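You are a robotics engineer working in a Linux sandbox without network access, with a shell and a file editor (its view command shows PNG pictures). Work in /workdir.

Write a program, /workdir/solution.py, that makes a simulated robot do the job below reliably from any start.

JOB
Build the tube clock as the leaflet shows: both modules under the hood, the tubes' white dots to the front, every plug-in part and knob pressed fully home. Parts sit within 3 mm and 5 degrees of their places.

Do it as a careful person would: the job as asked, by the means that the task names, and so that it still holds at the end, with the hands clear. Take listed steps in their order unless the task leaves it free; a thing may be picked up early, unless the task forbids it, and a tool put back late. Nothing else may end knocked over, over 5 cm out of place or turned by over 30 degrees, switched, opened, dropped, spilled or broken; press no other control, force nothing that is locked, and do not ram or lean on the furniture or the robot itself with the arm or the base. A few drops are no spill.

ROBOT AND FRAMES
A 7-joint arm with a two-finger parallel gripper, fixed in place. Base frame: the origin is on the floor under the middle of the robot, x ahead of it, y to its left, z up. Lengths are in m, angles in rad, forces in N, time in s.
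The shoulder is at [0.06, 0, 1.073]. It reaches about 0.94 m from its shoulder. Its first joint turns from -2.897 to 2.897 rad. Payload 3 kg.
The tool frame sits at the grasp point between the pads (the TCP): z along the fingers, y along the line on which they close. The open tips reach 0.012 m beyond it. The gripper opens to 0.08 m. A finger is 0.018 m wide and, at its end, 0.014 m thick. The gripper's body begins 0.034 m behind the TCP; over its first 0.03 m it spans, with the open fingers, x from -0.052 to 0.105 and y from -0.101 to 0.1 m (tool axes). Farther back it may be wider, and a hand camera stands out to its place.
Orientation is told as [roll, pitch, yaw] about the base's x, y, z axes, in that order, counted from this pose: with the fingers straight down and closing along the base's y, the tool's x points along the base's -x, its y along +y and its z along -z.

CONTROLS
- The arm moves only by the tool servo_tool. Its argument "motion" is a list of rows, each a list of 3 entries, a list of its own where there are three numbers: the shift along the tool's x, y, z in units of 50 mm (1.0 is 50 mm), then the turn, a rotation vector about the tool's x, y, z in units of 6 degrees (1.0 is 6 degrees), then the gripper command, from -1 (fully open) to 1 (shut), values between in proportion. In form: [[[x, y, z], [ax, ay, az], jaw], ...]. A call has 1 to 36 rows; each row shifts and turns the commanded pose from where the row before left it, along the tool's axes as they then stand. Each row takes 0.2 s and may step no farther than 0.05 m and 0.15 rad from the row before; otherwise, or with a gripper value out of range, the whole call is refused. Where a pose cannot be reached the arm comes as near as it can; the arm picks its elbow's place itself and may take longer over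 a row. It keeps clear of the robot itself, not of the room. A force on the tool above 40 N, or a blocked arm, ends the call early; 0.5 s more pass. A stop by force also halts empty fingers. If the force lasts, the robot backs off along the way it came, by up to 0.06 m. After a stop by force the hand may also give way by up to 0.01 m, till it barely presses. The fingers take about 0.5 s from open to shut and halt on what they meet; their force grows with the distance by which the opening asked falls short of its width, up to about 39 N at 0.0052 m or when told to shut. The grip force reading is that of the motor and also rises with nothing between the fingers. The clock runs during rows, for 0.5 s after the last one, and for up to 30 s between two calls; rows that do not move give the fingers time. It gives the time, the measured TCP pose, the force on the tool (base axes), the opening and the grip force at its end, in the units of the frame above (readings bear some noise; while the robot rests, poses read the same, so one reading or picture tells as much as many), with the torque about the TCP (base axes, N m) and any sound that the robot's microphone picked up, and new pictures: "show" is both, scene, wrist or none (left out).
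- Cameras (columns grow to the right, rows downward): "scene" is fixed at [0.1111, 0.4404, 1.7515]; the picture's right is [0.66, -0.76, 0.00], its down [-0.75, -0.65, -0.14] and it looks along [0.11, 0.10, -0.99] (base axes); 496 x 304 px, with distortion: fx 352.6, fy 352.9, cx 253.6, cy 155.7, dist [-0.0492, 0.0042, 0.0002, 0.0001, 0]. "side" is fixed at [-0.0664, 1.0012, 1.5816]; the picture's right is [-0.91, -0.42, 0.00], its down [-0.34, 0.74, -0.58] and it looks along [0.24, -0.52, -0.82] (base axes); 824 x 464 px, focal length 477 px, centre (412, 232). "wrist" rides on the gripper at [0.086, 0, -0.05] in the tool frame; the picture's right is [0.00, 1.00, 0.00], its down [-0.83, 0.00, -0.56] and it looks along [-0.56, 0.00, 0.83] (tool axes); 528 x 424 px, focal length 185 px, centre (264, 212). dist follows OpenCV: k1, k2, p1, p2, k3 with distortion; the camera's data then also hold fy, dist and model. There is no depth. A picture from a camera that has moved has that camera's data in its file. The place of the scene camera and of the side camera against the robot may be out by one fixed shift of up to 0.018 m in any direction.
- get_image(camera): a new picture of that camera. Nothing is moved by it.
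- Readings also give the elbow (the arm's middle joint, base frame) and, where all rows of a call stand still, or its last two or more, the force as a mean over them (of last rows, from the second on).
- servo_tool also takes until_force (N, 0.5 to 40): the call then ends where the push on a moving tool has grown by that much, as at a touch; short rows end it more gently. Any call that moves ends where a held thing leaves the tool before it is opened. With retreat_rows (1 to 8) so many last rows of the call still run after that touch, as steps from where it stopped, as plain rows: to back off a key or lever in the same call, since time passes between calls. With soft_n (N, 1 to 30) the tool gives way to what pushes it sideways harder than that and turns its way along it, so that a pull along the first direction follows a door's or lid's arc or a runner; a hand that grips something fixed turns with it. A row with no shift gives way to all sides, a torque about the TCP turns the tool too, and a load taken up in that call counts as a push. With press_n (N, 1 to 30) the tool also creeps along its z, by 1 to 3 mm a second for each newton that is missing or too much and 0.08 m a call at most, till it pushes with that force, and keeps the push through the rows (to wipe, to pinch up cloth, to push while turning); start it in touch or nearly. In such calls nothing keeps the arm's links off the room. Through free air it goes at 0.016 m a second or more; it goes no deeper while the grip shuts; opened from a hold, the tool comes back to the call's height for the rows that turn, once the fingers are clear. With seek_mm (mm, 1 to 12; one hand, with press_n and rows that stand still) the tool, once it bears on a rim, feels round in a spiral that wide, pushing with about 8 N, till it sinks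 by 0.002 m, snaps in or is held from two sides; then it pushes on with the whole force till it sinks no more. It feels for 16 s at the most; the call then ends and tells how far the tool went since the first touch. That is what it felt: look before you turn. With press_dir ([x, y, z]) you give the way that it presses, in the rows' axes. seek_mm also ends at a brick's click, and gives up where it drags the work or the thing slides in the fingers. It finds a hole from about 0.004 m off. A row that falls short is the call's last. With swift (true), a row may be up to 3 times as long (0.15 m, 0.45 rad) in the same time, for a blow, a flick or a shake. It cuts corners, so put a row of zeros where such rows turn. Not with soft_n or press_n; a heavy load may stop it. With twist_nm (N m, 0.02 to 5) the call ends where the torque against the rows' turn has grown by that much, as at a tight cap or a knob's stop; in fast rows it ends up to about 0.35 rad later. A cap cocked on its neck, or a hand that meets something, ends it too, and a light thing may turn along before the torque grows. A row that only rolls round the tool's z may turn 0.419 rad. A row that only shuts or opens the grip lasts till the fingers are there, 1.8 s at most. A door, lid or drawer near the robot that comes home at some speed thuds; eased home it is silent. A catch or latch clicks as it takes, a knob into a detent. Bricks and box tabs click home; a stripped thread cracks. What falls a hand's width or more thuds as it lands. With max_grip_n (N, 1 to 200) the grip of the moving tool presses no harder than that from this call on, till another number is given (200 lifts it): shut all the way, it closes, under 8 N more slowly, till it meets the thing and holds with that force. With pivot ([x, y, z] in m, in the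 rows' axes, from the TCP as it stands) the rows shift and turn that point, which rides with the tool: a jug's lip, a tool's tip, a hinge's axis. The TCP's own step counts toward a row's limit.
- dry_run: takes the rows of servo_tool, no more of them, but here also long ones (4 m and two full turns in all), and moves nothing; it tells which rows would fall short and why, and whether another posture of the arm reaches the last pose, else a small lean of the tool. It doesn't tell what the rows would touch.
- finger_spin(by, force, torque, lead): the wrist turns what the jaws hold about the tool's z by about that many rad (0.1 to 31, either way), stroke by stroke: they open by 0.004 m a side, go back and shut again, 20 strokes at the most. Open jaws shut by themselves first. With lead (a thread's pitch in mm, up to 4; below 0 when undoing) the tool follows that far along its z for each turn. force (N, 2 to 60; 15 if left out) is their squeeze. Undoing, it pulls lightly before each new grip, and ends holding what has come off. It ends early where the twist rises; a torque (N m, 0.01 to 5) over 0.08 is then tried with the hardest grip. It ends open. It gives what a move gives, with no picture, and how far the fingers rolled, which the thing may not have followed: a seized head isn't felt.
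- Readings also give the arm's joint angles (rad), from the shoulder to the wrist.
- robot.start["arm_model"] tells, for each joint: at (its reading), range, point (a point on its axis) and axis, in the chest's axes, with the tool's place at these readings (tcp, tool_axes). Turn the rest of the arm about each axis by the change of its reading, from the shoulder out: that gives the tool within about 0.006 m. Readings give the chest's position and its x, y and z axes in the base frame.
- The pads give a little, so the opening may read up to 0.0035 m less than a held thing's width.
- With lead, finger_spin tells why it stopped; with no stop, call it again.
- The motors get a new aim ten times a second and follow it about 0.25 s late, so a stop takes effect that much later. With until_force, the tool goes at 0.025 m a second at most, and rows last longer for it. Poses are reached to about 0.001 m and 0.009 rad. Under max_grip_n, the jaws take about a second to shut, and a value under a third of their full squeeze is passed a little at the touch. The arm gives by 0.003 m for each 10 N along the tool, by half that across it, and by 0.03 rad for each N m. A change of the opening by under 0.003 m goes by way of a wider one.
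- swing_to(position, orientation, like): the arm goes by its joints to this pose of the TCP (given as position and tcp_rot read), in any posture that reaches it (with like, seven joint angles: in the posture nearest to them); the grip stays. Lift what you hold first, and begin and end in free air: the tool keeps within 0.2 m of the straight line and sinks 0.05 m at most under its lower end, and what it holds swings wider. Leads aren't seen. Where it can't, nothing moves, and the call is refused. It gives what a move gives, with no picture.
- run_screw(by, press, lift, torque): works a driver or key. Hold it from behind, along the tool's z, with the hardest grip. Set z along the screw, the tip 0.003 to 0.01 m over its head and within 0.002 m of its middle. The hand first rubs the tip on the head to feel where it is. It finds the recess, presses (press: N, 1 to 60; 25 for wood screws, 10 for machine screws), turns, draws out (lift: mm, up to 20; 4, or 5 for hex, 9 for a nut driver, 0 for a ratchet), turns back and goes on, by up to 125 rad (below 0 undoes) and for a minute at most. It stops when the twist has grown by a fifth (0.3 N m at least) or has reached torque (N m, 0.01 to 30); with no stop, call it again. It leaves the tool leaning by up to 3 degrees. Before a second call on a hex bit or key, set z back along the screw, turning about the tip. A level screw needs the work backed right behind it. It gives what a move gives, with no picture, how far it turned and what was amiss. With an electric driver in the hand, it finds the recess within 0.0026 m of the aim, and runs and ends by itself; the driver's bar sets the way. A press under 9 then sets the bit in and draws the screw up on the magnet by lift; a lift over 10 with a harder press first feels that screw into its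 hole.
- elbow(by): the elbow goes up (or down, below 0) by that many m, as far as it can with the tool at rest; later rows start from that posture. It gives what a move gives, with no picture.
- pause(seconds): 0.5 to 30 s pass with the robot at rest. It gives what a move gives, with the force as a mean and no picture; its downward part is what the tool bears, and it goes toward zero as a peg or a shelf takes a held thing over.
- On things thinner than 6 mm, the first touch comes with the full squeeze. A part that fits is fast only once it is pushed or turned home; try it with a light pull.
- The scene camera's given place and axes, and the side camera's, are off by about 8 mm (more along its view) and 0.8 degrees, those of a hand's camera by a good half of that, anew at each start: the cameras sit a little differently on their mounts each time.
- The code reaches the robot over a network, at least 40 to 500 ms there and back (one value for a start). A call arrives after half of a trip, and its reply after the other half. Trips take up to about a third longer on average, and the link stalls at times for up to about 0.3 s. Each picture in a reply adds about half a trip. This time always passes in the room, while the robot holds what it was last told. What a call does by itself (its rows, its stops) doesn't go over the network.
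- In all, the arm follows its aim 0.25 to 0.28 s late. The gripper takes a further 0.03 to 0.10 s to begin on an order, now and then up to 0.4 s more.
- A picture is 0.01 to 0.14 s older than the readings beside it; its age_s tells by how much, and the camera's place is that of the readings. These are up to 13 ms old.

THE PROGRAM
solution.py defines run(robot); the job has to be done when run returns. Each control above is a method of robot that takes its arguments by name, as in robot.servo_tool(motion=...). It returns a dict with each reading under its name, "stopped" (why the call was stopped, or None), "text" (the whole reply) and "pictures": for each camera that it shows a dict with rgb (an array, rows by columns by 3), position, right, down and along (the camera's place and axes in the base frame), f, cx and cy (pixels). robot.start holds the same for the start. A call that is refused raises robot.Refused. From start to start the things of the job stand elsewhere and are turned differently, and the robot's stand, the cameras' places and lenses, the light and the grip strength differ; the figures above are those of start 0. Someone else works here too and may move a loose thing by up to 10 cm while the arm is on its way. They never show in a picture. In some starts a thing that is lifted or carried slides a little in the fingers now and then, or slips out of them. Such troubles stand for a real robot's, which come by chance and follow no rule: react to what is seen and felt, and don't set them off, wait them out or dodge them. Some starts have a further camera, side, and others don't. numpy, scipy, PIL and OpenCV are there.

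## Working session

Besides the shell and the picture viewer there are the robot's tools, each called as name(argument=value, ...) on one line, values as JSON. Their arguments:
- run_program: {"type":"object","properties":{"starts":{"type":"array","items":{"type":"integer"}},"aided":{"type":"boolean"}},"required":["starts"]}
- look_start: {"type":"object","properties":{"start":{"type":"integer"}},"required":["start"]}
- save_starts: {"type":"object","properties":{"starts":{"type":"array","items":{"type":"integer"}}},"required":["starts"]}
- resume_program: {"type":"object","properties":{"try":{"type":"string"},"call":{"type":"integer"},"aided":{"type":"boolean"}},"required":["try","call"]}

Start 0 reads:
time_s: 0.0
position: [-0.0492, 0.4977, 1.0929]
tcp_rot: [0.0, 0.0, 0.0]
contact_force: [-0.6, -0.5, 0.1]
torque: [0.0, -0.01, -0.01]
finger_gap: 0.08
gripper_force: 0.1
joint angles: [0.543, -0.344, 1.147, 2.15, 0.342, 1.161, 1.525]
elbow: [-0.0443, 0.0254, 1.3803]
chest position: [0.0001, -0.0002, 1.073]
chest axes: [[1.0, 0.0, 0.0], [0.0, 1.0, 0.0], [0.0, 0.0, 1.0]]
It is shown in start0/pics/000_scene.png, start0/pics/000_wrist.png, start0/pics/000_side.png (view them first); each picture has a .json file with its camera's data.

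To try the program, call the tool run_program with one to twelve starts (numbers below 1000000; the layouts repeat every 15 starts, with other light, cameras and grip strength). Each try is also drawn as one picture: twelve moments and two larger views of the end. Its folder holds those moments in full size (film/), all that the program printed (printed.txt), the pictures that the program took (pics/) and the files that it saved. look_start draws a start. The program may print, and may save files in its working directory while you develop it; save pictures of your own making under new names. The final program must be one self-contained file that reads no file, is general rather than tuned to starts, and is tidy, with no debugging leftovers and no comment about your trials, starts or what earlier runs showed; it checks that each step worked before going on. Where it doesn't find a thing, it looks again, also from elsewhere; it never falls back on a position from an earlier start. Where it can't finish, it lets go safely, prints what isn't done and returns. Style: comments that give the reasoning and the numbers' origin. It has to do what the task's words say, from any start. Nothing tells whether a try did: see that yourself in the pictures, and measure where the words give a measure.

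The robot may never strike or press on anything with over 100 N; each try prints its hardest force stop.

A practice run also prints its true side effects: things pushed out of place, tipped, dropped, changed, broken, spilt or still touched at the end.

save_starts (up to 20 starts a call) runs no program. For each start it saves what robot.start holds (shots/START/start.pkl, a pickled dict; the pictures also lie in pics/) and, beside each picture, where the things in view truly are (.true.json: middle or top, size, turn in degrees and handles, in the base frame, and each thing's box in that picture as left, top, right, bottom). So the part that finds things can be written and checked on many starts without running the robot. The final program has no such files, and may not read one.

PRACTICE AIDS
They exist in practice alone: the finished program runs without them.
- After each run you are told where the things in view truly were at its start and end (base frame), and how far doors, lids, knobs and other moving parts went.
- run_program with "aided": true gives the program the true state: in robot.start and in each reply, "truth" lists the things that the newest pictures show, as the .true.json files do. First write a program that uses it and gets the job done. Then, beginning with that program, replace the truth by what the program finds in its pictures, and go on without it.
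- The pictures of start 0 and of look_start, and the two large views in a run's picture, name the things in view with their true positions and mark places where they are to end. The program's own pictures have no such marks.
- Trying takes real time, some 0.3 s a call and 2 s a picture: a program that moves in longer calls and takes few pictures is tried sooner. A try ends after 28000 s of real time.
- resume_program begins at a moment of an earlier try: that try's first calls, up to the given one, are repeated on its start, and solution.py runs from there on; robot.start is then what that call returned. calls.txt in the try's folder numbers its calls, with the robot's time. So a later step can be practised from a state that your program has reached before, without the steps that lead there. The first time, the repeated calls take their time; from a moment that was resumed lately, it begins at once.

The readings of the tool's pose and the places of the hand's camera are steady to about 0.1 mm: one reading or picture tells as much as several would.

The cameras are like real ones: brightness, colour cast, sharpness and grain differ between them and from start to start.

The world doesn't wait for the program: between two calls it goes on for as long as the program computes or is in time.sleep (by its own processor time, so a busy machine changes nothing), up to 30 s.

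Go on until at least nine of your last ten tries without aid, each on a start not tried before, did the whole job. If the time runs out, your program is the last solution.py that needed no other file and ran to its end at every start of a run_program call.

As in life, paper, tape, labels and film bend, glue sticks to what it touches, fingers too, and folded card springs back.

```bash
cd /workdir; ls -laR . | head -50; cat start0/pics/*.json; nproc; free -g; python3 -c "import cv2, scipy, numpy; print(cv2.__version__, scipy.__version__, numpy.__version__)"
```

```text
.:
total 16
drwxr-xr-x  4 agent agent 4096 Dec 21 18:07 .
drwxr-xr-x 22 root  root  4096 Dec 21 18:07 ..
drwxr-xr-x  2 agent agent 4096 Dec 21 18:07 pics
drwxr-xr-x  3 agent agent 4096 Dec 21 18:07 start0

./pics:
total 8
drwxr-xr-x 2 agent agent 4096 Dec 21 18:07 .
drwxr-xr-x 4 agent agent 4096 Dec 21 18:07 ..

./start0:
total 12
drwxr-xr-x 3 agent agent 4096 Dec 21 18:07 .
drwxr-xr-x 4 agent agent 4096 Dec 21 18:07 ..
drwxr-xr-x 2 agent agent 4096 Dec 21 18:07 pics

./start0/pics:
total 956
drwxr-xr-x 2 agent agent   4096 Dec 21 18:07 .
drwxr-xr-x 3 agent agent   4096 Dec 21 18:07 ..
-rw-r--r-- 1 agent agent    275 Jan  1  1970 000_scene.json
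-rw-r--r-- 1 agent agent 201041 Jan  1  1970 000_scene.png
-rw-r--r-- 1 agent agent    200 Jan  1  1970 000_side.json
-rw-r--r-- 1 agent agent 464983 Jan  1  1970 000_side.png
-rw-r--r-- 1 agent agent    193 Jan  1  1970 000_wrist.json
-rw-r--r-- 1 agent agent 283197 Jan  1  1970 000_wrist.png
{"position": [0.1111, 0.4404, 1.7515], "right": [0.6555, -0.7552, 0.0], "down": [-0.7472, -0.6486, -0.1449], "along": [0.1094, 0.095, -0.9894], "f": 352.6, "cx": 253.6, "cy": 155.7, "fy": 352.9, "dist": [-0.0492, 0.0042, 0.0002, 0.0001, 0], "model": "radial", "age_s": 0.046}{"position": [-0.0664, 1.0012, 1.5816], "right": [-0.9093, -0.4162, 0.0], "down": [-0.3399, 0.7425, -0.5773], "along": [0.2403, -0.5249, -0.8166], "f": 476.7, "cx": 412.0, "cy": 232.0, "age_s": 0.049}{"position": [-0.1342, 0.4989, 1.144], "right": [0.0006, 1.0, 0.0022], "down": [0.8271, -0.0018, 0.562], "along": [0.562, 0.0015, -0.8271], "f": 184.7, "cx": 264.0, "cy": 212.0, "age_s": 0.027}2
               total        used        free      shared  buff/cache   available
Mem:               3           0           3           0           0           3
Swap:              0           0           0
4.12.0 1.16.1 2.3.5
```

View /workdir/start0/pics/000_scene.png

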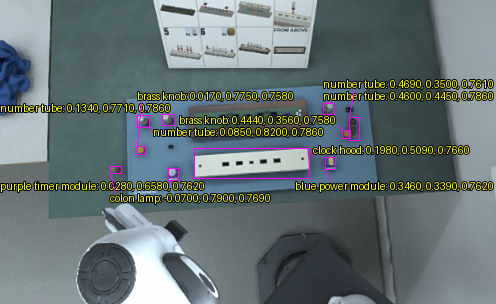

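View /workdir/start0/pics/000_wrist.png

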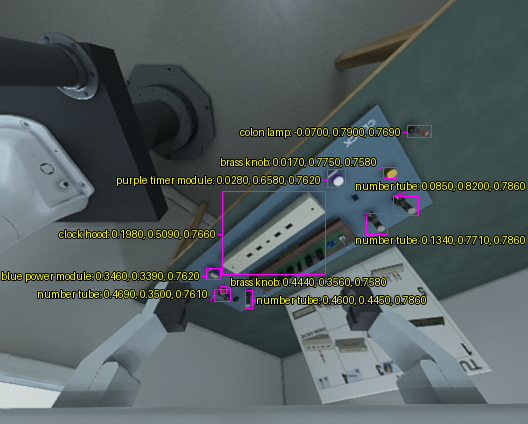

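View /workdir/start0/pics/000_side.png

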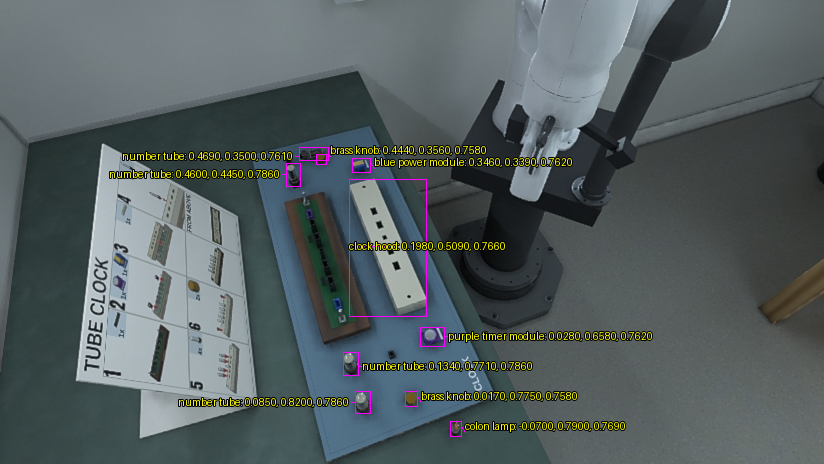

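save_starts(starts=[0,1,2,3,4,5,6,7,8,9,10,11,12,13,14])

```text
shots/0: start.pkl, pics/000_scene.true.json, pics/000_wrist.true.json, pics/000_side.true.json
shots/1: start.pkl, pics/000_scene.true.json, pics/000_wrist.true.json, pics/000_side.true.json
shots/2: start.pkl, pics/000_scene.true.json, pics/000_wrist.true.json, pics/000_side.true.json
shots/3: start.pkl, pics/000_scene.true.json, pics/000_wrist.true.json, pics/000_side.true.json
shots/4: start.pkl, pics/000_scene.true.json, pics/000_wrist.true.json, pics/000_side.true.json
shots/5: start.pkl, pics/000_scene.true.json, pics/000_wrist.true.json, pics/000_side.true.json
shots/6: start.pkl, pics/000_scene.true.json, pics/000_wrist.true.json, pics/000_side.true.json
shots/7: start.pkl, pics/000_scene.true.json, pics/000_wrist.true.json, pics/000_side.true.json
shots/8: start.pkl, pics/000_scene.true.json, pics/000_wrist.true.json, pics/000_side.true.json
shots/9: start.pkl, pics/000_scene.true.json, pics/000_wrist.true.json, pics/000_side.true.json
shots/10: start.pkl, pics/000_scene.true.json, pics/000_wrist.true.json, pics/000_side.true.json
shots/11: start.pkl, pics/000_scene.true.json, pics/000_wrist.true.json, pics/000_side.true.json
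shots/12: start.pkl, pics/000_scene.true.json, pics/000_wrist.true.json, pics/000_side.true.json
shots/13: start.pkl, pics/000_scene.true.json, pics/000_wrist.true.json, pics/000_side.true.json
shots/14: start.pkl, pics/000_scene.true.json, pics/000_wrist.true.json, pics/000_side.true.json
```

```bash
cd /workdir; ls -R shots/0; cat shots/0/pics/000_side.true.json; python3 -c "
import pickle
s=pickle.load(open('shots/0/start.pkl','rb'))
for k,v in s.items():
    if k=='pictures':
        for c,p in v.items(): print(c,{a:(b if a!='rgb' else b.shape) for a,b in p.items()})
    else: print(k,':',v)
"
```

```text
shots/0:
pics
start.pkl

shots/0/pics:
000_scene.json
000_scene.png
000_scene.true.json
000_side.json
000_side.png
000_side.true.json
000_wrist.json
000_wrist.png
000_wrist.true.json
{"time_s": 0.0, "things": [{"name": "clock hood", "centre": [0.198, 0.509, 0.766], "size": [0.32, 0.058, 0.032], "yaw": -45.0, "tilt": 0, "foot_top_z": [0.75, 0.782], "box": [349, 179, 426, 316]}, {"name": "blue power module", "centre": [0.346, 0.339, 0.762], "size": [0.026, 0.036, 0.021], "yaw": -45.0, "tilt": 0, "foot_top_z": [0.752, 0.773], "box": [352, 158, 370, 172]}, {"name": "purple timer module", "centre": [0.028, 0.658, 0.762], "size": [0.026, 0.036, 0.02], "yaw": -45.0, "tilt": 0, "foot_top_z": [0.752, 0.772], "box": [420, 327, 444, 346]}, {"name": "number tube", "centre": [0.085, 0.82, 0.786], "size": [0.024, 0.024, 0.068], "yaw": -45.0, "tilt": 0, "foot_top_z": [0.752, 0.82], "box": [355, 391, 370, 413]}, {"name": "number tube", "centre": [0.134, 0.771, 0.786], "size": [0.024, 0.024, 0.068], "yaw": -45.0, "tilt": 0, "foot_top_z": [0.752, 0.82], "box": [343, 352, 358, 375]}, {"name": "number tube", "centre": [0.46, 0.445, 0.786], "size": [0.024, 0.024, 0.068], "yaw": -45.0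, "tilt": 0, "foot_top_z": [0.752, 0.82], "box": [286, 163, 300, 186]}, {"name": "number tube", "centre": [0.469, 0.35, 0.761], "size": [0.024, 0.024, 0.068], "yaw": 154.0, "tilt": 93, "foot_top_z": [0.745, 0.776], "box": [299, 147, 328, 160]}, {"name": "colon lamp", "centre": [-0.07, 0.79, 0.769], "size": [0.016, 0.016, 0.058], "yaw": -20.0, "tilt": 0, "foot_top_z": [0.74, 0.798], "box": [450, 421, 461, 436]}, {"name": "brass knob", "centre": [0.017, 0.775, 0.758], "size": [0.021, 0.02, 0.016], "yaw": -27.0, "tilt": 0, "foot_top_z": [0.75, 0.766], "box": [405, 391, 417, 406]}, {"name": "brass knob", "centre": [0.444, 0.356, 0.758], "size": [0.021, 0.02, 0.016], "yaw": -103.0, "tilt": 0, "foot_top_z": [0.75, 0.766], "box": [316, 154, 326, 164]}]}stopped : None
text : time_s: 0.0
position: [-0.0492, 0.4977, 1.0929]
tcp_rot: [0.0, 0.0, 0.0]
contact_force: [-0.6, -0.5, 0.1]
torque: [0.0, -0.01, -0.01]
finger_gap: 0.08
gripper_force: 0.1
joint angles: [0.543, -0.344, 1.147, 2.15, 0.342, 1.161, 1.525]
elbow: [-0.0443, 0.0254, 1.3803]
chest position: [0.0001, -0.0002, 1.073]
chest axes: [[1.0, 0.0, 0.0], [0.0, 1.0, 0.0], [0.0, 0.0, 1.0]]
time_s : 0.0
position : [-0.0492, 0.4977, 1.0929]
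tcp_rot : [0.0, 0.0, 0.0]
contact_force : [-0.6, -0.5, 0.1]
torque : [0.0, -0.01, -0.01]
finger_gap : 0.08
gripper_force : 0.1
joint angles : [0.543, -0.344, 1.147, 2.15, 0.342, 1.161, 1.525]
elbow : [-0.0443, 0.0254, 1.3803]
chest position : [0.0001, -0.0002, 1.073]
chest axes : [[1.0, 0.0, 0.0], [0.0, 1.0, 0.0], [0.0, 0.0, 1.0]]
scene {'position': array([0.1111, 0.4404, 1.7515]), 'right': array([ 0.6555, -0.7552,  0.    ]), 'down': array([-0.7472, -0.6486, -0.1449]), 'along': array([ 0.1094,  0.095 , -0.9894]), 'f': 352.6, 'cx': 253.6, 'cy': 155.7, 'fy': 352.9, 'dist': array([-0.0492,  0.0042,  0.0002,  0.0001,  0.    ]), 'model': 'radial', 'age_s': 0.046, 'rgb': (304, 496, 3)}
wrist {'position': array([-0.1342,  0.4989,  1.144 ]), 'right': array([6.0e-04, 1.0e+00, 2.2e-03]), 'down': array([ 0.8271, -0.0018,  0.562 ]), 'along': array([ 0.562 ,  0.0015, -0.8271]), 'f': 184.7, 'cx': 264.0, 'cy': 212.0, 'age_s': 0.027, 'rgb': (424, 528, 3)}
side {'position': array([-0.0664,  1.0012,  1.5816]), 'right': array([-0.9093, -0.4162,  0.    ]), 'down': array([-0.3399,  0.7425, -0.5773]), 'along': array([ 0.2403, -0.5249, -0.8166]), 'f': 476.7, 'cx': 412.0, 'cy': 232.0, 'age_s': 0.049, 'rgb': (464, 824, 3)}
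arm_model : {'at': [0.54245, -0.344, 1.1472, 2.14972, 0.34226, 1.16012, 1.52524], 'range': [[-2.86234, 2.86234], [-1.72788, 1.72788], [-2.86234, 2.86234], [0.10472, 3.03687], [-2.86234, 2.86234], [-0.57596, 3.12414], [-3.64774, 2.07694]], 'point': [[0.06, 0.0, 0.0], [0.06, 0.0, 0.0], [-0.0313, -0.055, 0.2975], [-0.0428, 0.0259, 0.3089], [-0.0531, 0.4099, 0.227], [-0.0531, 0.4099, 0.227], [-0.0491, 0.4978, 0.12]], 'axis': [[0.0, 0.0, 1.0], [-0.5162, 0.8565, 0.0], [-0.2889, -0.1741, 0.9414], [-0.9472, -0.091, -0.3075], [0.0415, 0.916, -0.399], [-0.999, 0.0454, 0.0003], [-0.0003, 0.0003, -1.0]], 'slides': [False, False, False, False, False, False, False], 'tcp': [-0.0491, 0.4978, 0.02], 'tool_axes': [[-1.0, -0.0001, 0.0003], [-0.0001, 1.0, 0.0003], [-0.0003, 0.0003, -1.0]]}
```

```bash
cd /workdir; cat > summ.py <<'E'
import pickle,json,sys,glob
for i in range(15):
    s=pickle.load(open(f'shots/{i}/start.pkl','rb'))
    print('==',i,s['position'],s['tcp_rot'],s['chest position'], s['arm_model']['point'][0],list(s['pictures']))
    for c,p in s['pictures'].items(): print('  ',c,p['position'],p['along'],p['f'],p['rgb'].shape,p.get('dist'))
    seen={}
    for f in sorted(glob.glob(f'shots/{i}/pics/*.true.json')):
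        for t in json.load(open(f))['things']:
            seen[(t['name'],tuple(t['centre']))]=t
    for k,t in sorted(seen.items()): print('     ',t['name'],t['centre'],t['size'],t['yaw'],t['tilt'],t['foot_top_z'],{a:b for a,b in t.items() if a not in('name','centre','size','yaw','tilt','foot_top_z','box')})
E
python3 summ.py
```

```text
== 0 [-0.0492, 0.4977, 1.0929] [0.0, 0.0, 0.0] [0.0001, -0.0002, 1.073] [0.06, 0.0, 0.0] ['scene', 'wrist', 'side']
   scene [0.1111 0.4404 1.7515] [ 0.1094  0.095  -0.9894] 352.6 (304, 496, 3) [-0.0492  0.0042  0.0002  0.0001  0.    ]
   wrist [-0.1342  0.4989  1.144 ] [ 0.562   0.0015 -0.8271] 184.7 (424, 528, 3) None
   side [-0.0664  1.0012  1.5816] [ 0.2403 -0.5249 -0.8166] 476.7 (464, 824, 3) None
      blue power module [0.346, 0.339, 0.762] [0.026, 0.036, 0.021] -45.0 0 [0.752, 0.773] {}
      brass knob [0.017, 0.775, 0.758] [0.021, 0.02, 0.016] -27.0 0 [0.75, 0.766] {}
      brass knob [0.444, 0.356, 0.758] [0.021, 0.02, 0.016] -103.0 0 [0.75, 0.766] {}
      clock hood [0.198, 0.509, 0.766] [0.32, 0.058, 0.032] -45.0 0 [0.75, 0.782] {}
      colon lamp [-0.07, 0.79, 0.769] [0.016, 0.016, 0.058] -20.0 0 [0.74, 0.798] {}
      number tube [0.085, 0.82, 0.786] [0.024, 0.024, 0.068] -45.0 0 [0.752, 0.82] {}
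      number tube [0.134, 0.771, 0.786] [0.024, 0.024, 0.068] -45.0 0 [0.752, 0.82] {}
      number tube [0.46, 0.445, 0.786] [0.024, 0.024, 0.068] -45.0 0 [0.752, 0.82] {}
      number tube [0.469, 0.35, 0.761] [0.024, 0.024, 0.068] 154.0 93 [0.745, 0.776] {}
      purple timer module [0.028, 0.658, 0.762] [0.026, 0.036, 0.02] -45.0 0 [0.752, 0.772] {}
== 1 [0.373, 0.4157, 1.0398] [0.0, 0.0, 0.0] [0.0001, -0.0, 1.0729] [0.06, 0.0, 0.0] ['scene', 'wrist', 'side']
   scene [0.2171 0.2269 1.7623] [ 0.1234  0.1388 -0.9826] 355.7 (304, 496, 3) [-0.0492  0.0042  0.0002  0.0001  0.    ]
   wrist [0.2881 0.416  1.0907] [ 0.561   0.0016 -0.8277] 184.7 (424, 528, 3) None
   side [-0.346   0.3627  1.4756] [ 0.7506  0.0194 -0.6604] 609.9 (464, 824, 3) None
      blue power module [0.417, 0.198, 0.762] [0.026, 0.036, 0.021] -45.0 0 [0.752, 0.773] {}
      brass knob [0.092, 0.615, 0.758] [0.021, 0.02, 0.016] -45.0 0 [0.75, 0.766] {}
      brass knob [0.495, 0.212, 0.758] [0.021, 0.02, 0.016] -45.0 0 [0.75, 0.766] {}
      clock base [0.361, 0.46, 0.783] [0.344, 0.09, 0.066] -45.0 0 [0.75, 0.816] {}
      clock board [0.318, 0.417, 0.75] [0.72, 0.3, 0.02] -45.0 0 [0.74, 0.76] {}
      clock hood [0.269, 0.368, 0.766] [0.32, 0.058, 0.032] -45.0 0 [0.75, 0.782] {}
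      clock leaflet [0.632, 0.564, 0.873] [0.42, 0.193, 0.265] -35.0 0 [0.74, 1.005] {}
      colon lamp [0.12, 0.637, 0.779] [0.016, 0.016, 0.058] -89.0 0 [0.75, 0.808] {}
      number tube [0.156, 0.679, 0.786] [0.024, 0.024, 0.068] -45.0 0 [0.752, 0.82] {}
      number tube [0.205, 0.629, 0.786] [0.024, 0.024, 0.068] -45.0 0 [0.752, 0.82] {}
      number tube [0.53, 0.304, 0.786] [0.024, 0.024, 0.068] -45.0 0 [0.752, 0.82] {}
      number tube [0.58, 0.255, 0.786] [0.024, 0.024, 0.068] -45.0 0 [0.752, 0.82] {}
      purple timer module [0.099, 0.516, 0.762] [0.026, 0.036, 0.02] -45.0 0 [0.752, 0.772] {}
== 2 [0.3481, 0.4384, 1.098] [0.0, 0.0, 0.0] [-0.0, -0.0, 1.0732] [0.06, 0.0, 0.0] ['scene', 'wrist', 'side']
   scene [0.2135 0.1275 2.0269] [ 0.0075  0.3155 -0.9489] 394.1 (304, 496, 3) [-0.0492  0.0042  0.0002  0.0001  0.    ]
   wrist [0.2624 0.4375 1.1488] [ 5.618e-01  1.000e-04 -8.273e-01] 184.7 (424, 528, 3) None
   side [-0.3165  0.6947  1.4996] [ 0.6185 -0.1876 -0.7631] 521.8 (464, 824, 3) None
      blue power module [0.346, 0.339, 0.762] [0.026, 0.036, 0.021] -45.0 0 [0.752, 0.773] {}
      brass knob [0.002, 0.762, 0.758] [0.021, 0.02, 0.016] -69.0 0 [0.75, 0.766] {}
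      brass knob [0.413, 0.362, 0.758] [0.021, 0.02, 0.016] 70.0 0 [0.75, 0.766] {}
      clock base [0.29, 0.601, 0.783] [0.344, 0.09, 0.066] -45.0 0 [0.75, 0.816] {}
      clock board [0.247, 0.559, 0.75] [0.72, 0.3, 0.02] -45.0 0 [0.74, 0.76] {}
      clock hood [0.198, 0.509, 0.766] [0.32, 0.058, 0.032] -45.0 0 [0.75, 0.782] {}
      colon lamp [0.273, 0.74, 0.779] [0.016, 0.016, 0.058] -176.0 0 [0.75, 0.808] {}
      number tube [0.085, 0.82, 0.786] [0.024, 0.024, 0.068] -45.0 0 [0.752, 0.82] {}
      number tube [0.134, 0.771, 0.786] [0.024, 0.024, 0.068] -45.0 0 [0.752, 0.82] {}
      number tube [0.46, 0.445, 0.786] [0.024, 0.024, 0.068] -45.0 0 [0.752, 0.82] {}
      number tube [0.509, 0.396, 0.786] [0.024, 0.024, 0.068] -45.0 0 [0.752, 0.82] {}
      purple timer module [0.028, 0.658, 0.762] [0.026, 0.036, 0.02] -45.0 0 [0.752, 0.772] {}
== 3 [0.2318, 0.476, 1.0573] [0.0, 0.0, 0.0] [0.0002, 0.0001, 1.0731] [0.06, 0.0, 0.0] ['scene', 'wrist', 'side']
   scene [0.3838 0.5205 2.1306] [-0.0577 -0.0757 -0.9955] 394.1 (304, 496, 3) [-0.0492  0.0042  0.0002  0.0001  0.    ]
   wrist [0.1448 0.4763 1.1081] [ 0.5614 -0.001  -0.8276] 184.7 (424, 528, 3) None
   side [ 0.3649 -0.1252  1.5907] [-0.0541  0.595  -0.8019] 637.4 (464, 824, 3) None
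      blue power module [0.417, 0.198, 0.762] [0.026, 0.036, 0.021] -45.0 0 [0.752, 0.773] {}
      brass knob [0.092, 0.615, 0.758] [0.021, 0.02, 0.016] -45.0 0 [0.75, 0.766] {}
      brass knob [0.515, 0.214, 0.758] [0.021, 0.02, 0.016] 47.0 0 [0.75, 0.766] {}
      clock base [0.361, 0.46, 0.783] [0.344, 0.09, 0.066] -45.0 0 [0.75, 0.816] {}
      clock board [0.318, 0.417, 0.75] [0.72, 0.3, 0.02] -45.0 0 [0.74, 0.76] {}
      clock hood [0.269, 0.368, 0.766] [0.32, 0.058, 0.032] -45.0 0 [0.75, 0.782] {}
      colon lamp [0.443, 0.482, 0.779] [0.016, 0.016, 0.058] -153.0 0 [0.75, 0.808] {}
      number tube [0.173, 0.688, 0.784] [0.024, 0.024, 0.068] -168.0 0 [0.75, 0.818] {}
      number tube [0.206, 0.655, 0.784] [0.024, 0.024, 0.068] 18.0 0 [0.75, 0.818] {}
      number tube [0.53, 0.304, 0.786] [0.024, 0.024, 0.068] -45.0 0 [0.752, 0.82] {}
      number tube [0.586, 0.275, 0.784] [0.024, 0.024, 0.068] 120.0 0 [0.75, 0.818] {}
      purple timer module [0.099, 0.516, 0.762] [0.026, 0.036, 0.02] -45.0 0 [0.752, 0.772] {}
== 4 [0.1032, 0.4366, 1.0205] [0.002, 0.0, 0.0] [0.0001, -0.0001, 1.0729] [0.06, 0.0, 0.0] ['scene', 'wrist', 'side']
   scene [0.2942 0.0167 2.0365] [ 0.0584  0.3732 -0.9259] 394.1 (304, 496, 3) [-0.0492  0.0042  0.0002  0.0001  0.    ]
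   wrist [0.0181 0.4365 1.0714] [ 5.621e-01  5.000e-04 -8.271e-01] 184.7 (424, 528, 3) None
   side [0.064  1.3216 1.7813] [ 0.1907 -0.659  -0.7276] 637.4 (464, 824, 3) None
      blue power module [0.378, 0.325, 0.76] [0.026, 0.036, 0.021] 47.0 30 [0.742, 0.778] {}
      brass knob [0.057, 0.721, 0.758] [0.021, 0.02, 0.016] -45.0 0 [0.75, 0.766] {}
      brass knob [0.462, 0.344, 0.758] [0.021, 0.02, 0.016] -5.0 0 [0.75, 0.766] {}
      clock base [0.325, 0.566, 0.783] [0.344, 0.09, 0.066] -45.0 0 [0.75, 0.816] {}
      clock board [0.283, 0.523, 0.75] [0.72, 0.3, 0.02] -45.0 0 [0.74, 0.76] {}
      clock hood [0.233, 0.474, 0.766] [0.32, 0.058, 0.032] -45.0 0 [0.75, 0.782] {}
      colon lamp [0.112, 0.718, 0.779] [0.016, 0.016, 0.058] 8.0 0 [0.75, 0.808] {}
      number tube [0.12, 0.785, 0.786] [0.024, 0.024, 0.068] -45.0 0 [0.752, 0.82] {}
      number tube [0.17, 0.735, 0.786] [0.024, 0.024, 0.068] -45.0 0 [0.752, 0.82] {}
      number tube [0.46, 0.436, 0.774] [0.024, 0.024, 0.068] 155.0 58 [0.744, 0.804] {}
      number tube [0.556, 0.435, 0.761] [0.024, 0.024, 0.068] 31.0 93 [0.742, 0.779] {}
      purple timer module [0.087, 0.642, 0.76] [0.026, 0.036, 0.02] 7.0 30 [0.742, 0.778] {}
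== 5 [-0.0991, 0.4199, 1.0331] [0.0, 0.0, 0.0] [-0.0001, -0.0001, 1.0729] [0.06, 0.0, 0.0] ['scene', 'wrist', 'side']
   scene [0.1328 0.3011 1.749 ] [ 0.2003  0.2053 -0.958 ] 374.0 (304, 496, 3) [-0.0492  0.0042  0.0002  0.0001  0.    ]
   wrist [-0.1864  0.4188  1.0839] [ 0.5629  0.0009 -0.8265] 184.7 (424, 528, 3) None
   side [-0.3729  0.7077  1.4523] [ 0.731  -0.2256 -0.644 ] 547.9 (464, 824, 3) None
      blue power module [0.417, 0.339, 0.762] [0.026, 0.036, 0.021] -45.0 0 [0.752, 0.773] {}
      brass knob [0.092, 0.757, 0.758] [0.021, 0.02, 0.016] -45.0 0 [0.75, 0.766] {}
      brass knob [0.479, 0.358, 0.758] [0.021, 0.02, 0.016] -2.0 0 [0.75, 0.766] {}
      clock hood [0.269, 0.509, 0.766] [0.32, 0.058, 0.032] -45.0 0 [0.75, 0.782] {}
      colon lamp [0.03, 0.646, 0.779] [0.016, 0.016, 0.058] -127.0 0 [0.75, 0.808] {}
      number tube [0.156, 0.82, 0.786] [0.024, 0.024, 0.068] -45.0 0 [0.752, 0.82] {}
      number tube [0.205, 0.771, 0.786] [0.024, 0.024, 0.068] -45.0 0 [0.752, 0.82] {}
      number tube [0.53, 0.445, 0.786] [0.024, 0.024, 0.068] -45.0 0 [0.752, 0.82] {}
      number tube [0.614, 0.439, 0.761] [0.024, 0.024, 0.068] -35.0 93 [0.745, 0.776] {}
      purple timer module [0.099, 0.658, 0.762] [0.026, 0.036, 0.02] -45.0 0 [0.752, 0.772] {}
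== 6 [0.3585, 0.327, 1.0428] [0.0, 0.0, 0.0] [0.0002, 0.0001, 1.0731] [0.06, 0.0, 0.0] ['scene', 'wrist', 'side']
   scene [-0.0836  0.6666  1.7062] [ 0.3345 -0.0877 -0.9383] 266.1 (304, 496, 3) [-0.0492  0.0042  0.0002  0.0001  0.    ]
   wrist [0.2717 0.3258 1.0935] [ 5.630e-01 -5.000e-04 -8.265e-01] 184.7 (424, 528, 3) None
   side [-0.6717  1.0131  1.5536] [ 0.7467 -0.364  -0.5566] 637.4 (464, 824, 3) None
      blue power module [0.346, 0.339, 0.762] [0.026, 0.036, 0.021] -45.0 0 [0.752, 0.773] {}
      brass knob [0.021, 0.757, 0.758] [0.021, 0.02, 0.016] -45.0 0 [0.75, 0.766] {}
      brass knob [0.421, 0.376, 0.758] [0.021, 0.02, 0.016] 128.0 0 [0.75, 0.766] {}
      clock base [0.29, 0.601, 0.783] [0.344, 0.09, 0.066] -45.0 0 [0.75, 0.816] {}
      clock board [0.247, 0.559, 0.75] [0.72, 0.3, 0.02] -45.0 0 [0.74, 0.76] {}
      clock hood [0.198, 0.509, 0.766] [0.32, 0.058, 0.032] -45.0 0 [0.75, 0.782] {}
      colon lamp [0.305, 0.684, 0.779] [0.016, 0.016, 0.058] -165.0 0 [0.75, 0.808] {}
      number tube [0.085, 0.82, 0.786] [0.024, 0.024, 0.068] -45.0 0 [0.752, 0.82] {}
      number tube [0.159, 0.77, 0.784] [0.024, 0.024, 0.068] 71.0 0 [0.75, 0.818] {}
      number tube [0.46, 0.445, 0.786] [0.024, 0.024, 0.068] -45.0 0 [0.752, 0.82] {}
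      number tube [0.509, 0.396, 0.786] [0.024, 0.024, 0.068] -45.0 0 [0.752, 0.82] {}
      purple timer module [0.028, 0.658, 0.762] [0.026, 0.036, 0.02] -45.0 0 [0.752, 0.772] {}
== 7 [0.2321, 0.3363, 1.0021] [0.0, 0.0, 0.0] [-0.0002, -0.0001, 1.073] [0.06, 0.0, 0.0] ['scene', 'wrist', 'side']
   scene [0.1494 0.1913 1.7321] [ 0.1474  0.16   -0.976 ] 336.3 (304, 496, 3) [-0.0492  0.0042  0.0002  0.0001  0.    ]
   wrist [0.147  0.3361 1.053 ] [ 0.5622  0.0012 -0.827 ] 184.7 (424, 528, 3) None
   side [-0.4582  0.5025  1.3271] [ 0.8199 -0.1724 -0.5459] 596.0 (464, 824, 3) None
      blue power module [0.382, 0.163, 0.762] [0.026, 0.036, 0.021] -45.0 0 [0.752, 0.773] {}
      brass knob [0.043, 0.586, 0.758] [0.021, 0.02, 0.016] -14.0 0 [0.75, 0.766] {}
      brass knob [0.46, 0.177, 0.758] [0.021, 0.02, 0.016] -45.0 0 [0.75, 0.766] {}
      clock base [0.325, 0.424, 0.783] [0.344, 0.09, 0.066] -45.0 0 [0.75, 0.816] {}
      clock board [0.283, 0.382, 0.75] [0.72, 0.3, 0.02] -45.0 0 [0.74, 0.76] {}
      clock hood [0.233, 0.332, 0.766] [0.32, 0.058, 0.032] -45.0 0 [0.75, 0.782] {}
      clock leaflet [0.571, 0.577, 0.873] [0.42, 0.193, 0.265] -44.0 0 [0.74, 1.005] {}
      colon lamp [0.31, 0.558, 0.779] [0.016, 0.016, 0.058] 6.0 0 [0.75, 0.808] {}
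      number tube [0.12, 0.643, 0.786] [0.024, 0.024, 0.068] -45.0 0 [0.752, 0.82] {}
      number tube [0.17, 0.594, 0.786] [0.024, 0.024, 0.068] -45.0 0 [0.752, 0.82] {}
      number tube [0.495, 0.269, 0.786] [0.024, 0.024, 0.068] -45.0 0 [0.752, 0.82] {}
      number tube [0.544, 0.219, 0.786] [0.024, 0.024, 0.068] -45.0 0 [0.752, 0.82] {}
      purple timer module [0.064, 0.481, 0.762] [0.026, 0.036, 0.02] -45.0 0 [0.752, 0.772] {}
== 8 [0.0781, 0.5074, 1.0461] [0.0, 0.0, 0.0] [-0.0001, -0.0001, 1.073] [0.06, 0.0, 0.0] ['scene', 'wrist', 'side']
   scene [-0.0135  0.2934  2.0518] [ 0.1932  0.141  -0.971 ] 394.1 (304, 496, 3) [-0.0492  0.0042  0.0002  0.0001  0.    ]
   wrist [-0.009   0.5065  1.0968] [ 0.5621 -0.0025 -0.8271] 184.7 (424, 528, 3) None
   side [-0.4984  0.6143  1.3235] [ 0.8066 -0.1257 -0.5775] 637.4 (464, 824, 3) None
      blue power module [0.331, 0.313, 0.76] [0.026, 0.036, 0.021] -149.0 30 [0.742, 0.778] {}
      brass knob [-0.013, 0.73, 0.758] [0.021, 0.02, 0.016] -36.0 0 [0.75, 0.766] {}
      brass knob [0.389, 0.318, 0.758] [0.021, 0.02, 0.016] -45.0 0 [0.75, 0.766] {}
      clock base [0.255, 0.566, 0.783] [0.344, 0.09, 0.066] -45.0 0 [0.75, 0.816] {}
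      clock board [0.212, 0.523, 0.75] [0.72, 0.3, 0.02] -45.0 0 [0.74, 0.76] {}
      clock hood [0.163, 0.474, 0.766] [0.32, 0.058, 0.032] -45.0 0 [0.75, 0.782] {}
      colon lamp [0.077, 0.663, 0.779] [0.016, 0.016, 0.058] 141.0 0 [0.75, 0.808] {}
      number tube [0.093, 0.825, 0.761] [0.024, 0.024, 0.068] -54.0 93 [0.742, 0.779] {}
      number tube [0.099, 0.735, 0.786] [0.024, 0.024, 0.068] -45.0 0 [0.752, 0.82] {}
      number tube [0.424, 0.41, 0.786] [0.024, 0.024, 0.068] -45.0 0 [0.752, 0.82] {}
      number tube [0.474, 0.361, 0.786] [0.024, 0.024, 0.068] -45.0 0 [0.752, 0.82] {}
      purple timer module [0.001, 0.655, 0.76] [0.026, 0.036, 0.02] -83.0 30 [0.742, 0.778] {}
== 9 [-0.1135, 0.4697, 1.0954] [0.0, 0.0, 0.0] [-0.0, -0.0002, 1.073] [0.06, 0.0, 0.0] ['scene', 'wrist', 'side']
   scene [0.0247 0.2242 2.0902] [ 0.2264  0.1606 -0.9607] 394.1 (304, 496, 3) [-0.0492  0.0042  0.0002  0.0001  0.    ]
   wrist [-0.1999  0.4684  1.1461] [ 5.644e-01 -6.000e-04 -8.255e-01] 184.7 (424, 528, 3) None
   side [0.1271 1.0449 1.5313] [ 0.1015 -0.6619 -0.7427] 541.6 (464, 824, 3) None
      blue power module [0.429, 0.304, 0.76] [0.026, 0.036, 0.021] -50.0 30 [0.742, 0.778] {}
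      brass knob [0.092, 0.686, 0.758] [0.021, 0.02, 0.016] -45.0 0 [0.75, 0.766] {}
      brass knob [0.495, 0.283, 0.758] [0.021, 0.02, 0.016] -45.0 0 [0.75, 0.766] {}
      clock hood [0.269, 0.438, 0.766] [0.32, 0.058, 0.032] -45.0 0 [0.75, 0.782] {}
      colon lamp [0.191, 0.421, 0.779] [0.016, 0.016, 0.058] -153.0 0 [0.75, 0.808] {}
      number tube [0.156, 0.75, 0.786] [0.024, 0.024, 0.068] -45.0 0 [0.752, 0.82] {}
      number tube [0.205, 0.7, 0.786] [0.024, 0.024, 0.068] -45.0 0 [0.752, 0.82] {}
      number tube [0.53, 0.375, 0.786] [0.024, 0.024, 0.068] -45.0 0 [0.752, 0.82] {}
      number tube [0.58, 0.325, 0.786] [0.024, 0.024, 0.068] -45.0 0 [0.752, 0.82] {}
      purple timer module [0.119, 0.582, 0.761] [0.026, 0.036, 0.02] 25.0 9 [0.748, 0.773] {}
== 10 [0.2084, 0.3325, 1.0731] [0.0, 0.0, 0.0] [0.0, -0.0, 1.0728] [0.06, 0.0, 0.0] ['scene', 'wrist', 'side']
   scene [0.1819 0.341  1.7318] [ 0.1163  0.095  -0.9887] 324.0 (304, 496, 3) [-0.0492  0.0042  0.0002  0.0001  0.    ]
   wrist [0.1227 0.3332 1.1237] [ 5.608e-01  3.000e-04 -8.280e-01] 184.7 (424, 528, 3) None
   side [-0.3112  0.6312  1.4596] [ 0.7163 -0.1514 -0.6812] 524.8 (464, 824, 3) None
      blue power module [0.417, 0.269, 0.762] [0.026, 0.036, 0.021] -45.0 0 [0.752, 0.773] {}
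      brass knob [0.092, 0.686, 0.758] [0.021, 0.02, 0.016] -45.0 0 [0.75, 0.766] {}
      brass knob [0.479, 0.283, 0.758] [0.021, 0.02, 0.016] -93.0 0 [0.75, 0.766] {}
      clock base [0.361, 0.53, 0.783] [0.344, 0.09, 0.066] -45.0 0 [0.75, 0.816] {}
      clock board [0.318, 0.488, 0.75] [0.72, 0.3, 0.02] -45.0 0 [0.74, 0.76] {}
      clock hood [0.269, 0.438, 0.766] [0.32, 0.058, 0.032] -45.0 0 [0.75, 0.782] {}
      colon lamp [0.057, 0.651, 0.779] [0.016, 0.016, 0.058] -63.0 0 [0.75, 0.808] {}
      number tube [0.156, 0.75, 0.786] [0.024, 0.024, 0.068] -45.0 0 [0.752, 0.82] {}
      number tube [0.205, 0.7, 0.786] [0.024, 0.024, 0.068] -45.0 0 [0.752, 0.82] {}
      number tube [0.529, 0.3, 0.761] [0.024, 0.024, 0.068] -61.0 93 [0.743, 0.778] {}
      number tube [0.53, 0.375, 0.786] [0.024, 0.024, 0.068] -45.0 0 [0.752, 0.82] {}
      purple timer module [0.099, 0.587, 0.762] [0.026, 0.036, 0.02] -45.0 0 [0.752, 0.772] {}
== 11 [-0.0129, 0.4611, 1.0484] [0.002, 0.002, 0.001] [-0.0, -0.0, 1.0729] [0.06, 0.0, 0.0] ['scene', 'wrist', 'side']
   scene [0.1671 0.2986 1.6786] [ 0.1577  0.2992 -0.9411] 341.0 (304, 496, 3) [-0.0492  0.0042  0.0002  0.0001  0.    ]
   wrist [-0.0985  0.4617  1.0994] [ 0.5616  0.002  -0.8274] 184.7 (424, 528, 3) None
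   side [-0.5038  0.7939  1.752 ] [ 0.664  -0.1641 -0.7295] 637.4 (464, 824, 3) None
      blue power module [0.382, 0.375, 0.762] [0.026, 0.036, 0.021] -45.0 0 [0.752, 0.773] {}
      brass knob [0.057, 0.792, 0.758] [0.021, 0.02, 0.016] -45.0 0 [0.75, 0.766] {}
      brass knob [0.46, 0.389, 0.758] [0.021, 0.02, 0.016] -45.0 0 [0.75, 0.766] {}
      clock board [0.283, 0.594, 0.75] [0.72, 0.3, 0.02] -45.0 0 [0.74, 0.76] {}
      clock hood [0.233, 0.544, 0.766] [0.32, 0.058, 0.032] -45.0 0 [0.75, 0.782] {}
      colon lamp [0.025, 0.745, 0.779] [0.016, 0.016, 0.058] -129.0 0 [0.75, 0.808] {}
      number tube [0.12, 0.856, 0.786] [0.024, 0.024, 0.068] -45.0 0 [0.752, 0.82] {}
      number tube [0.17, 0.806, 0.786] [0.024, 0.024, 0.068] -45.0 0 [0.752, 0.82] {}
      number tube [0.495, 0.481, 0.786] [0.024, 0.024, 0.068] -45.0 0 [0.752, 0.82] {}
      number tube [0.544, 0.431, 0.786] [0.024, 0.024, 0.068] -45.0 0 [0.752, 0.82] {}
      purple timer module [0.064, 0.693, 0.762] [0.026, 0.036, 0.02] -45.0 0 [0.752, 0.772] {}
== 12 [0.4017, 0.2719, 1.0266] [0.0, 0.0, 0.0] [0.0, 0.0001, 1.0729] [0.06, 0.0, 0.0] ['scene', 'wrist', 'side']
   scene [0.0429 0.5452 1.7249] [ 0.276  -0.102  -0.9557] 265.8 (304, 496, 3) [-0.0492  0.0042  0.0002  0.0001  0.    ]
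   wrist [0.3168 0.2718 1.0774] [ 0.5616 -0.0011 -0.8274] 184.7 (424, 528, 3) None
   side [-0.4381  1.0081  1.6572] [ 0.6035 -0.479  -0.6374] 637.4 (464, 824, 3) None
      blue power module [0.417, 0.198, 0.762] [0.026, 0.036, 0.021] -45.0 0 [0.752, 0.773] {}
      brass knob [0.092, 0.615, 0.758] [0.021, 0.02, 0.016] -45.0 0 [0.75, 0.766] {}
      brass knob [0.495, 0.212, 0.758] [0.021, 0.02, 0.016] -45.0 0 [0.75, 0.766] {}
      clock base [0.361, 0.46, 0.783] [0.344, 0.09, 0.066] -45.0 0 [0.75, 0.816] {}
      clock board [0.318, 0.417, 0.75] [0.72, 0.3, 0.02] -45.0 0 [0.74, 0.76] {}
      clock hood [0.269, 0.368, 0.766] [0.32, 0.058, 0.032] -45.0 0 [0.75, 0.782] {}
      colon lamp [0.192, 0.365, 0.779] [0.016, 0.016, 0.058] -89.0 0 [0.75, 0.808] {}
      number tube [0.156, 0.679, 0.786] [0.024, 0.024, 0.068] -45.0 0 [0.752, 0.82] {}
      number tube [0.205, 0.629, 0.786] [0.024, 0.024, 0.068] -45.0 0 [0.752, 0.82] {}
      number tube [0.531, 0.304, 0.786] [0.024, 0.024, 0.068] -45.0 0 [0.752, 0.82] {}
      number tube [0.558, 0.304, 0.761] [0.024, 0.024, 0.068] 26.0 93 [0.742, 0.779] {}
      purple timer module [0.103, 0.541, 0.76] [0.026, 0.036, 0.02] -167.0 0 [0.75, 0.77] {}
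== 13 [0.2186, 0.5035, 1.0603] [0.0, 0.0, 0.0] [0.0, -0.0, 1.073] [0.06, 0.0, 0.0] ['scene', 'wrist', 'side']
   scene [0.4106 0.4607 1.7368] [-0.0366 -0.0393 -0.9986] 329.0 (304, 496, 3) [-0.0492  0.0042  0.0002  0.0001  0.    ]
   wrist [0.1315 0.5031 1.111 ] [ 0.5614 -0.0009 -0.8276] 184.7 (424, 528, 3) None
   side [ 0.4052 -0.1647  1.4477] [-0.07    0.744  -0.6645] 588.0 (464, 824, 3) None
      blue power module [0.494, 0.256, 0.763] [0.026, 0.036, 0.021] 43.0 8 [0.75, 0.776] {}
      brass knob [0.163, 0.686, 0.758] [0.021, 0.02, 0.016] -45.0 0 [0.75, 0.766] {}
      brass knob [0.566, 0.283, 0.758] [0.021, 0.02, 0.016] -45.0 0 [0.75, 0.766] {}
      clock base [0.431, 0.53, 0.783] [0.344, 0.09, 0.066] -45.0 0 [0.75, 0.816] {}
      clock board [0.389, 0.488, 0.75] [0.72, 0.3, 0.02] -45.0 0 [0.74, 0.76] {}
      clock hood [0.339, 0.438, 0.766] [0.32, 0.058, 0.032] -45.0 0 [0.75, 0.782] {}
      colon lamp [0.259, 0.602, 0.779] [0.016, 0.016, 0.058] 38.0 0 [0.75, 0.808] {}
      number tube [0.276, 0.7, 0.786] [0.024, 0.024, 0.068] -45.0 0 [0.752, 0.82] {}
      number tube [0.284, 0.736, 0.761] [0.024, 0.024, 0.068] -103.0 93 [0.745, 0.776] {}
      number tube [0.601, 0.375, 0.786] [0.024, 0.024, 0.068] -45.0 0 [0.752, 0.82] {}
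      number tube [0.651, 0.325, 0.786] [0.024, 0.024, 0.068] -45.0 0 [0.752, 0.82] {}
      purple timer module [0.17, 0.587, 0.762] [0.026, 0.036, 0.02] -45.0 0 [0.752, 0.772] {}
== 14 [0.3569, 0.4309, 1.058] [0.0, 0.0, 0.0] [0.0002, 0.0, 1.0732] [0.06, 0.0, 0.0] ['scene', 'wrist', 'side']
   scene [0.2637 0.2688 1.7479] [-0.1138  0.1586 -0.9808] 325.2 (304, 496, 3) [-0.0492  0.0042  0.0002  0.0001  0.    ]
   wrist [0.2709 0.43   1.1086] [ 5.631e-01 -1.000e-04 -8.265e-01] 184.7 (424, 528, 3) None
   side [-0.4677  0.6152  1.3865] [ 0.7695 -0.2117 -0.6026] 549.9 (464, 824, 3) None
      blue power module [0.311, 0.233, 0.762] [0.026, 0.036, 0.021] -45.0 0 [0.752, 0.773] {}
      brass knob [-0.014, 0.651, 0.758] [0.021, 0.02, 0.016] -45.0 0 [0.75, 0.766] {}
      brass knob [0.389, 0.247, 0.758] [0.021, 0.02, 0.016] -45.0 0 [0.75, 0.766] {}
      clock base [0.255, 0.495, 0.783] [0.344, 0.09, 0.066] -45.0 0 [0.75, 0.816] {}
      clock board [0.212, 0.453, 0.75] [0.72, 0.3, 0.02] -45.0 0 [0.74, 0.76] {}
      clock hood [0.163, 0.403, 0.766] [0.32, 0.058, 0.032] -45.0 0 [0.75, 0.782] {}
      clock leaflet [0.474, 0.658, 0.873] [0.42, 0.193, 0.265] -53.0 0 [0.74, 1.005] {}
      colon lamp [0.112, 0.736, 0.779] [0.016, 0.016, 0.058] 4.0 0 [0.75, 0.808] {}
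      number tube [0.05, 0.714, 0.786] [0.024, 0.024, 0.068] -45.0 0 [0.752, 0.82] {}
      number tube [0.099, 0.665, 0.786] [0.024, 0.024, 0.068] -45.0 0 [0.752, 0.82] {}
      number tube [0.424, 0.339, 0.786] [0.024, 0.024, 0.068] -45.0 0 [0.752, 0.82] {}
      number tube [0.447, 0.236, 0.761] [0.024, 0.024, 0.068] -32.0 93 [0.742, 0.779] {}
      purple timer module [-0.007, 0.551, 0.762] [0.026, 0.036, 0.02] -45.0 0 [0.752, 0.772] {}
```

```bash
cd /workdir; python3 -c "
from PIL import Image
im=Image.open('shots/0/pics/000_side.png'); im.crop((60,110,520,464)).resize((1380,1062),Image.LANCZOS).save('pics/a.png')
"
```

```text
(no output)
```

View /workdir/pics/a.png

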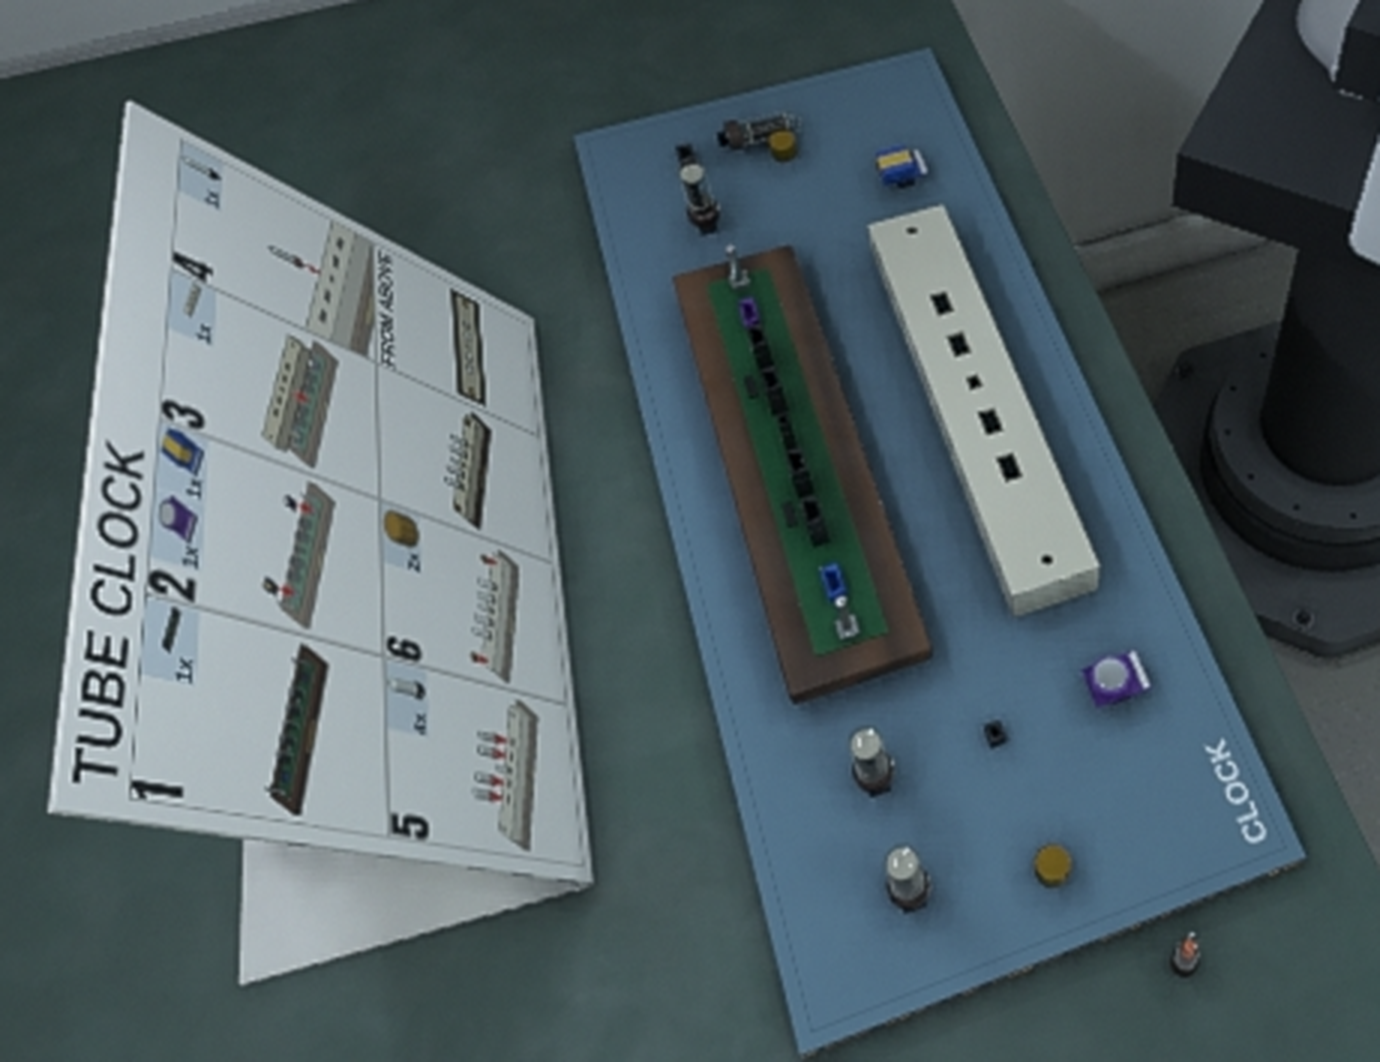

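```bash
cd /workdir; python3 -c "
from PIL import Image
W=Image.new('RGB',(1648,464*3))
for k,i in enumerate([3,4,8,9,13,7]):
    W.paste(Image.open(f'shots/{i}/pics/000_side.png'),((k%2)*824,(k//2)*464))
W.save('pics/a.png')
W=Image.new('RGB',(496*4,304*4))
for i in range(15):
    W.paste(Image.open(f'shots/{i}/pics/000_scene.png'),((i%4)*496,(i//4)*304))
W.save('pics/b.png')
"
```

```text
(no output)
```

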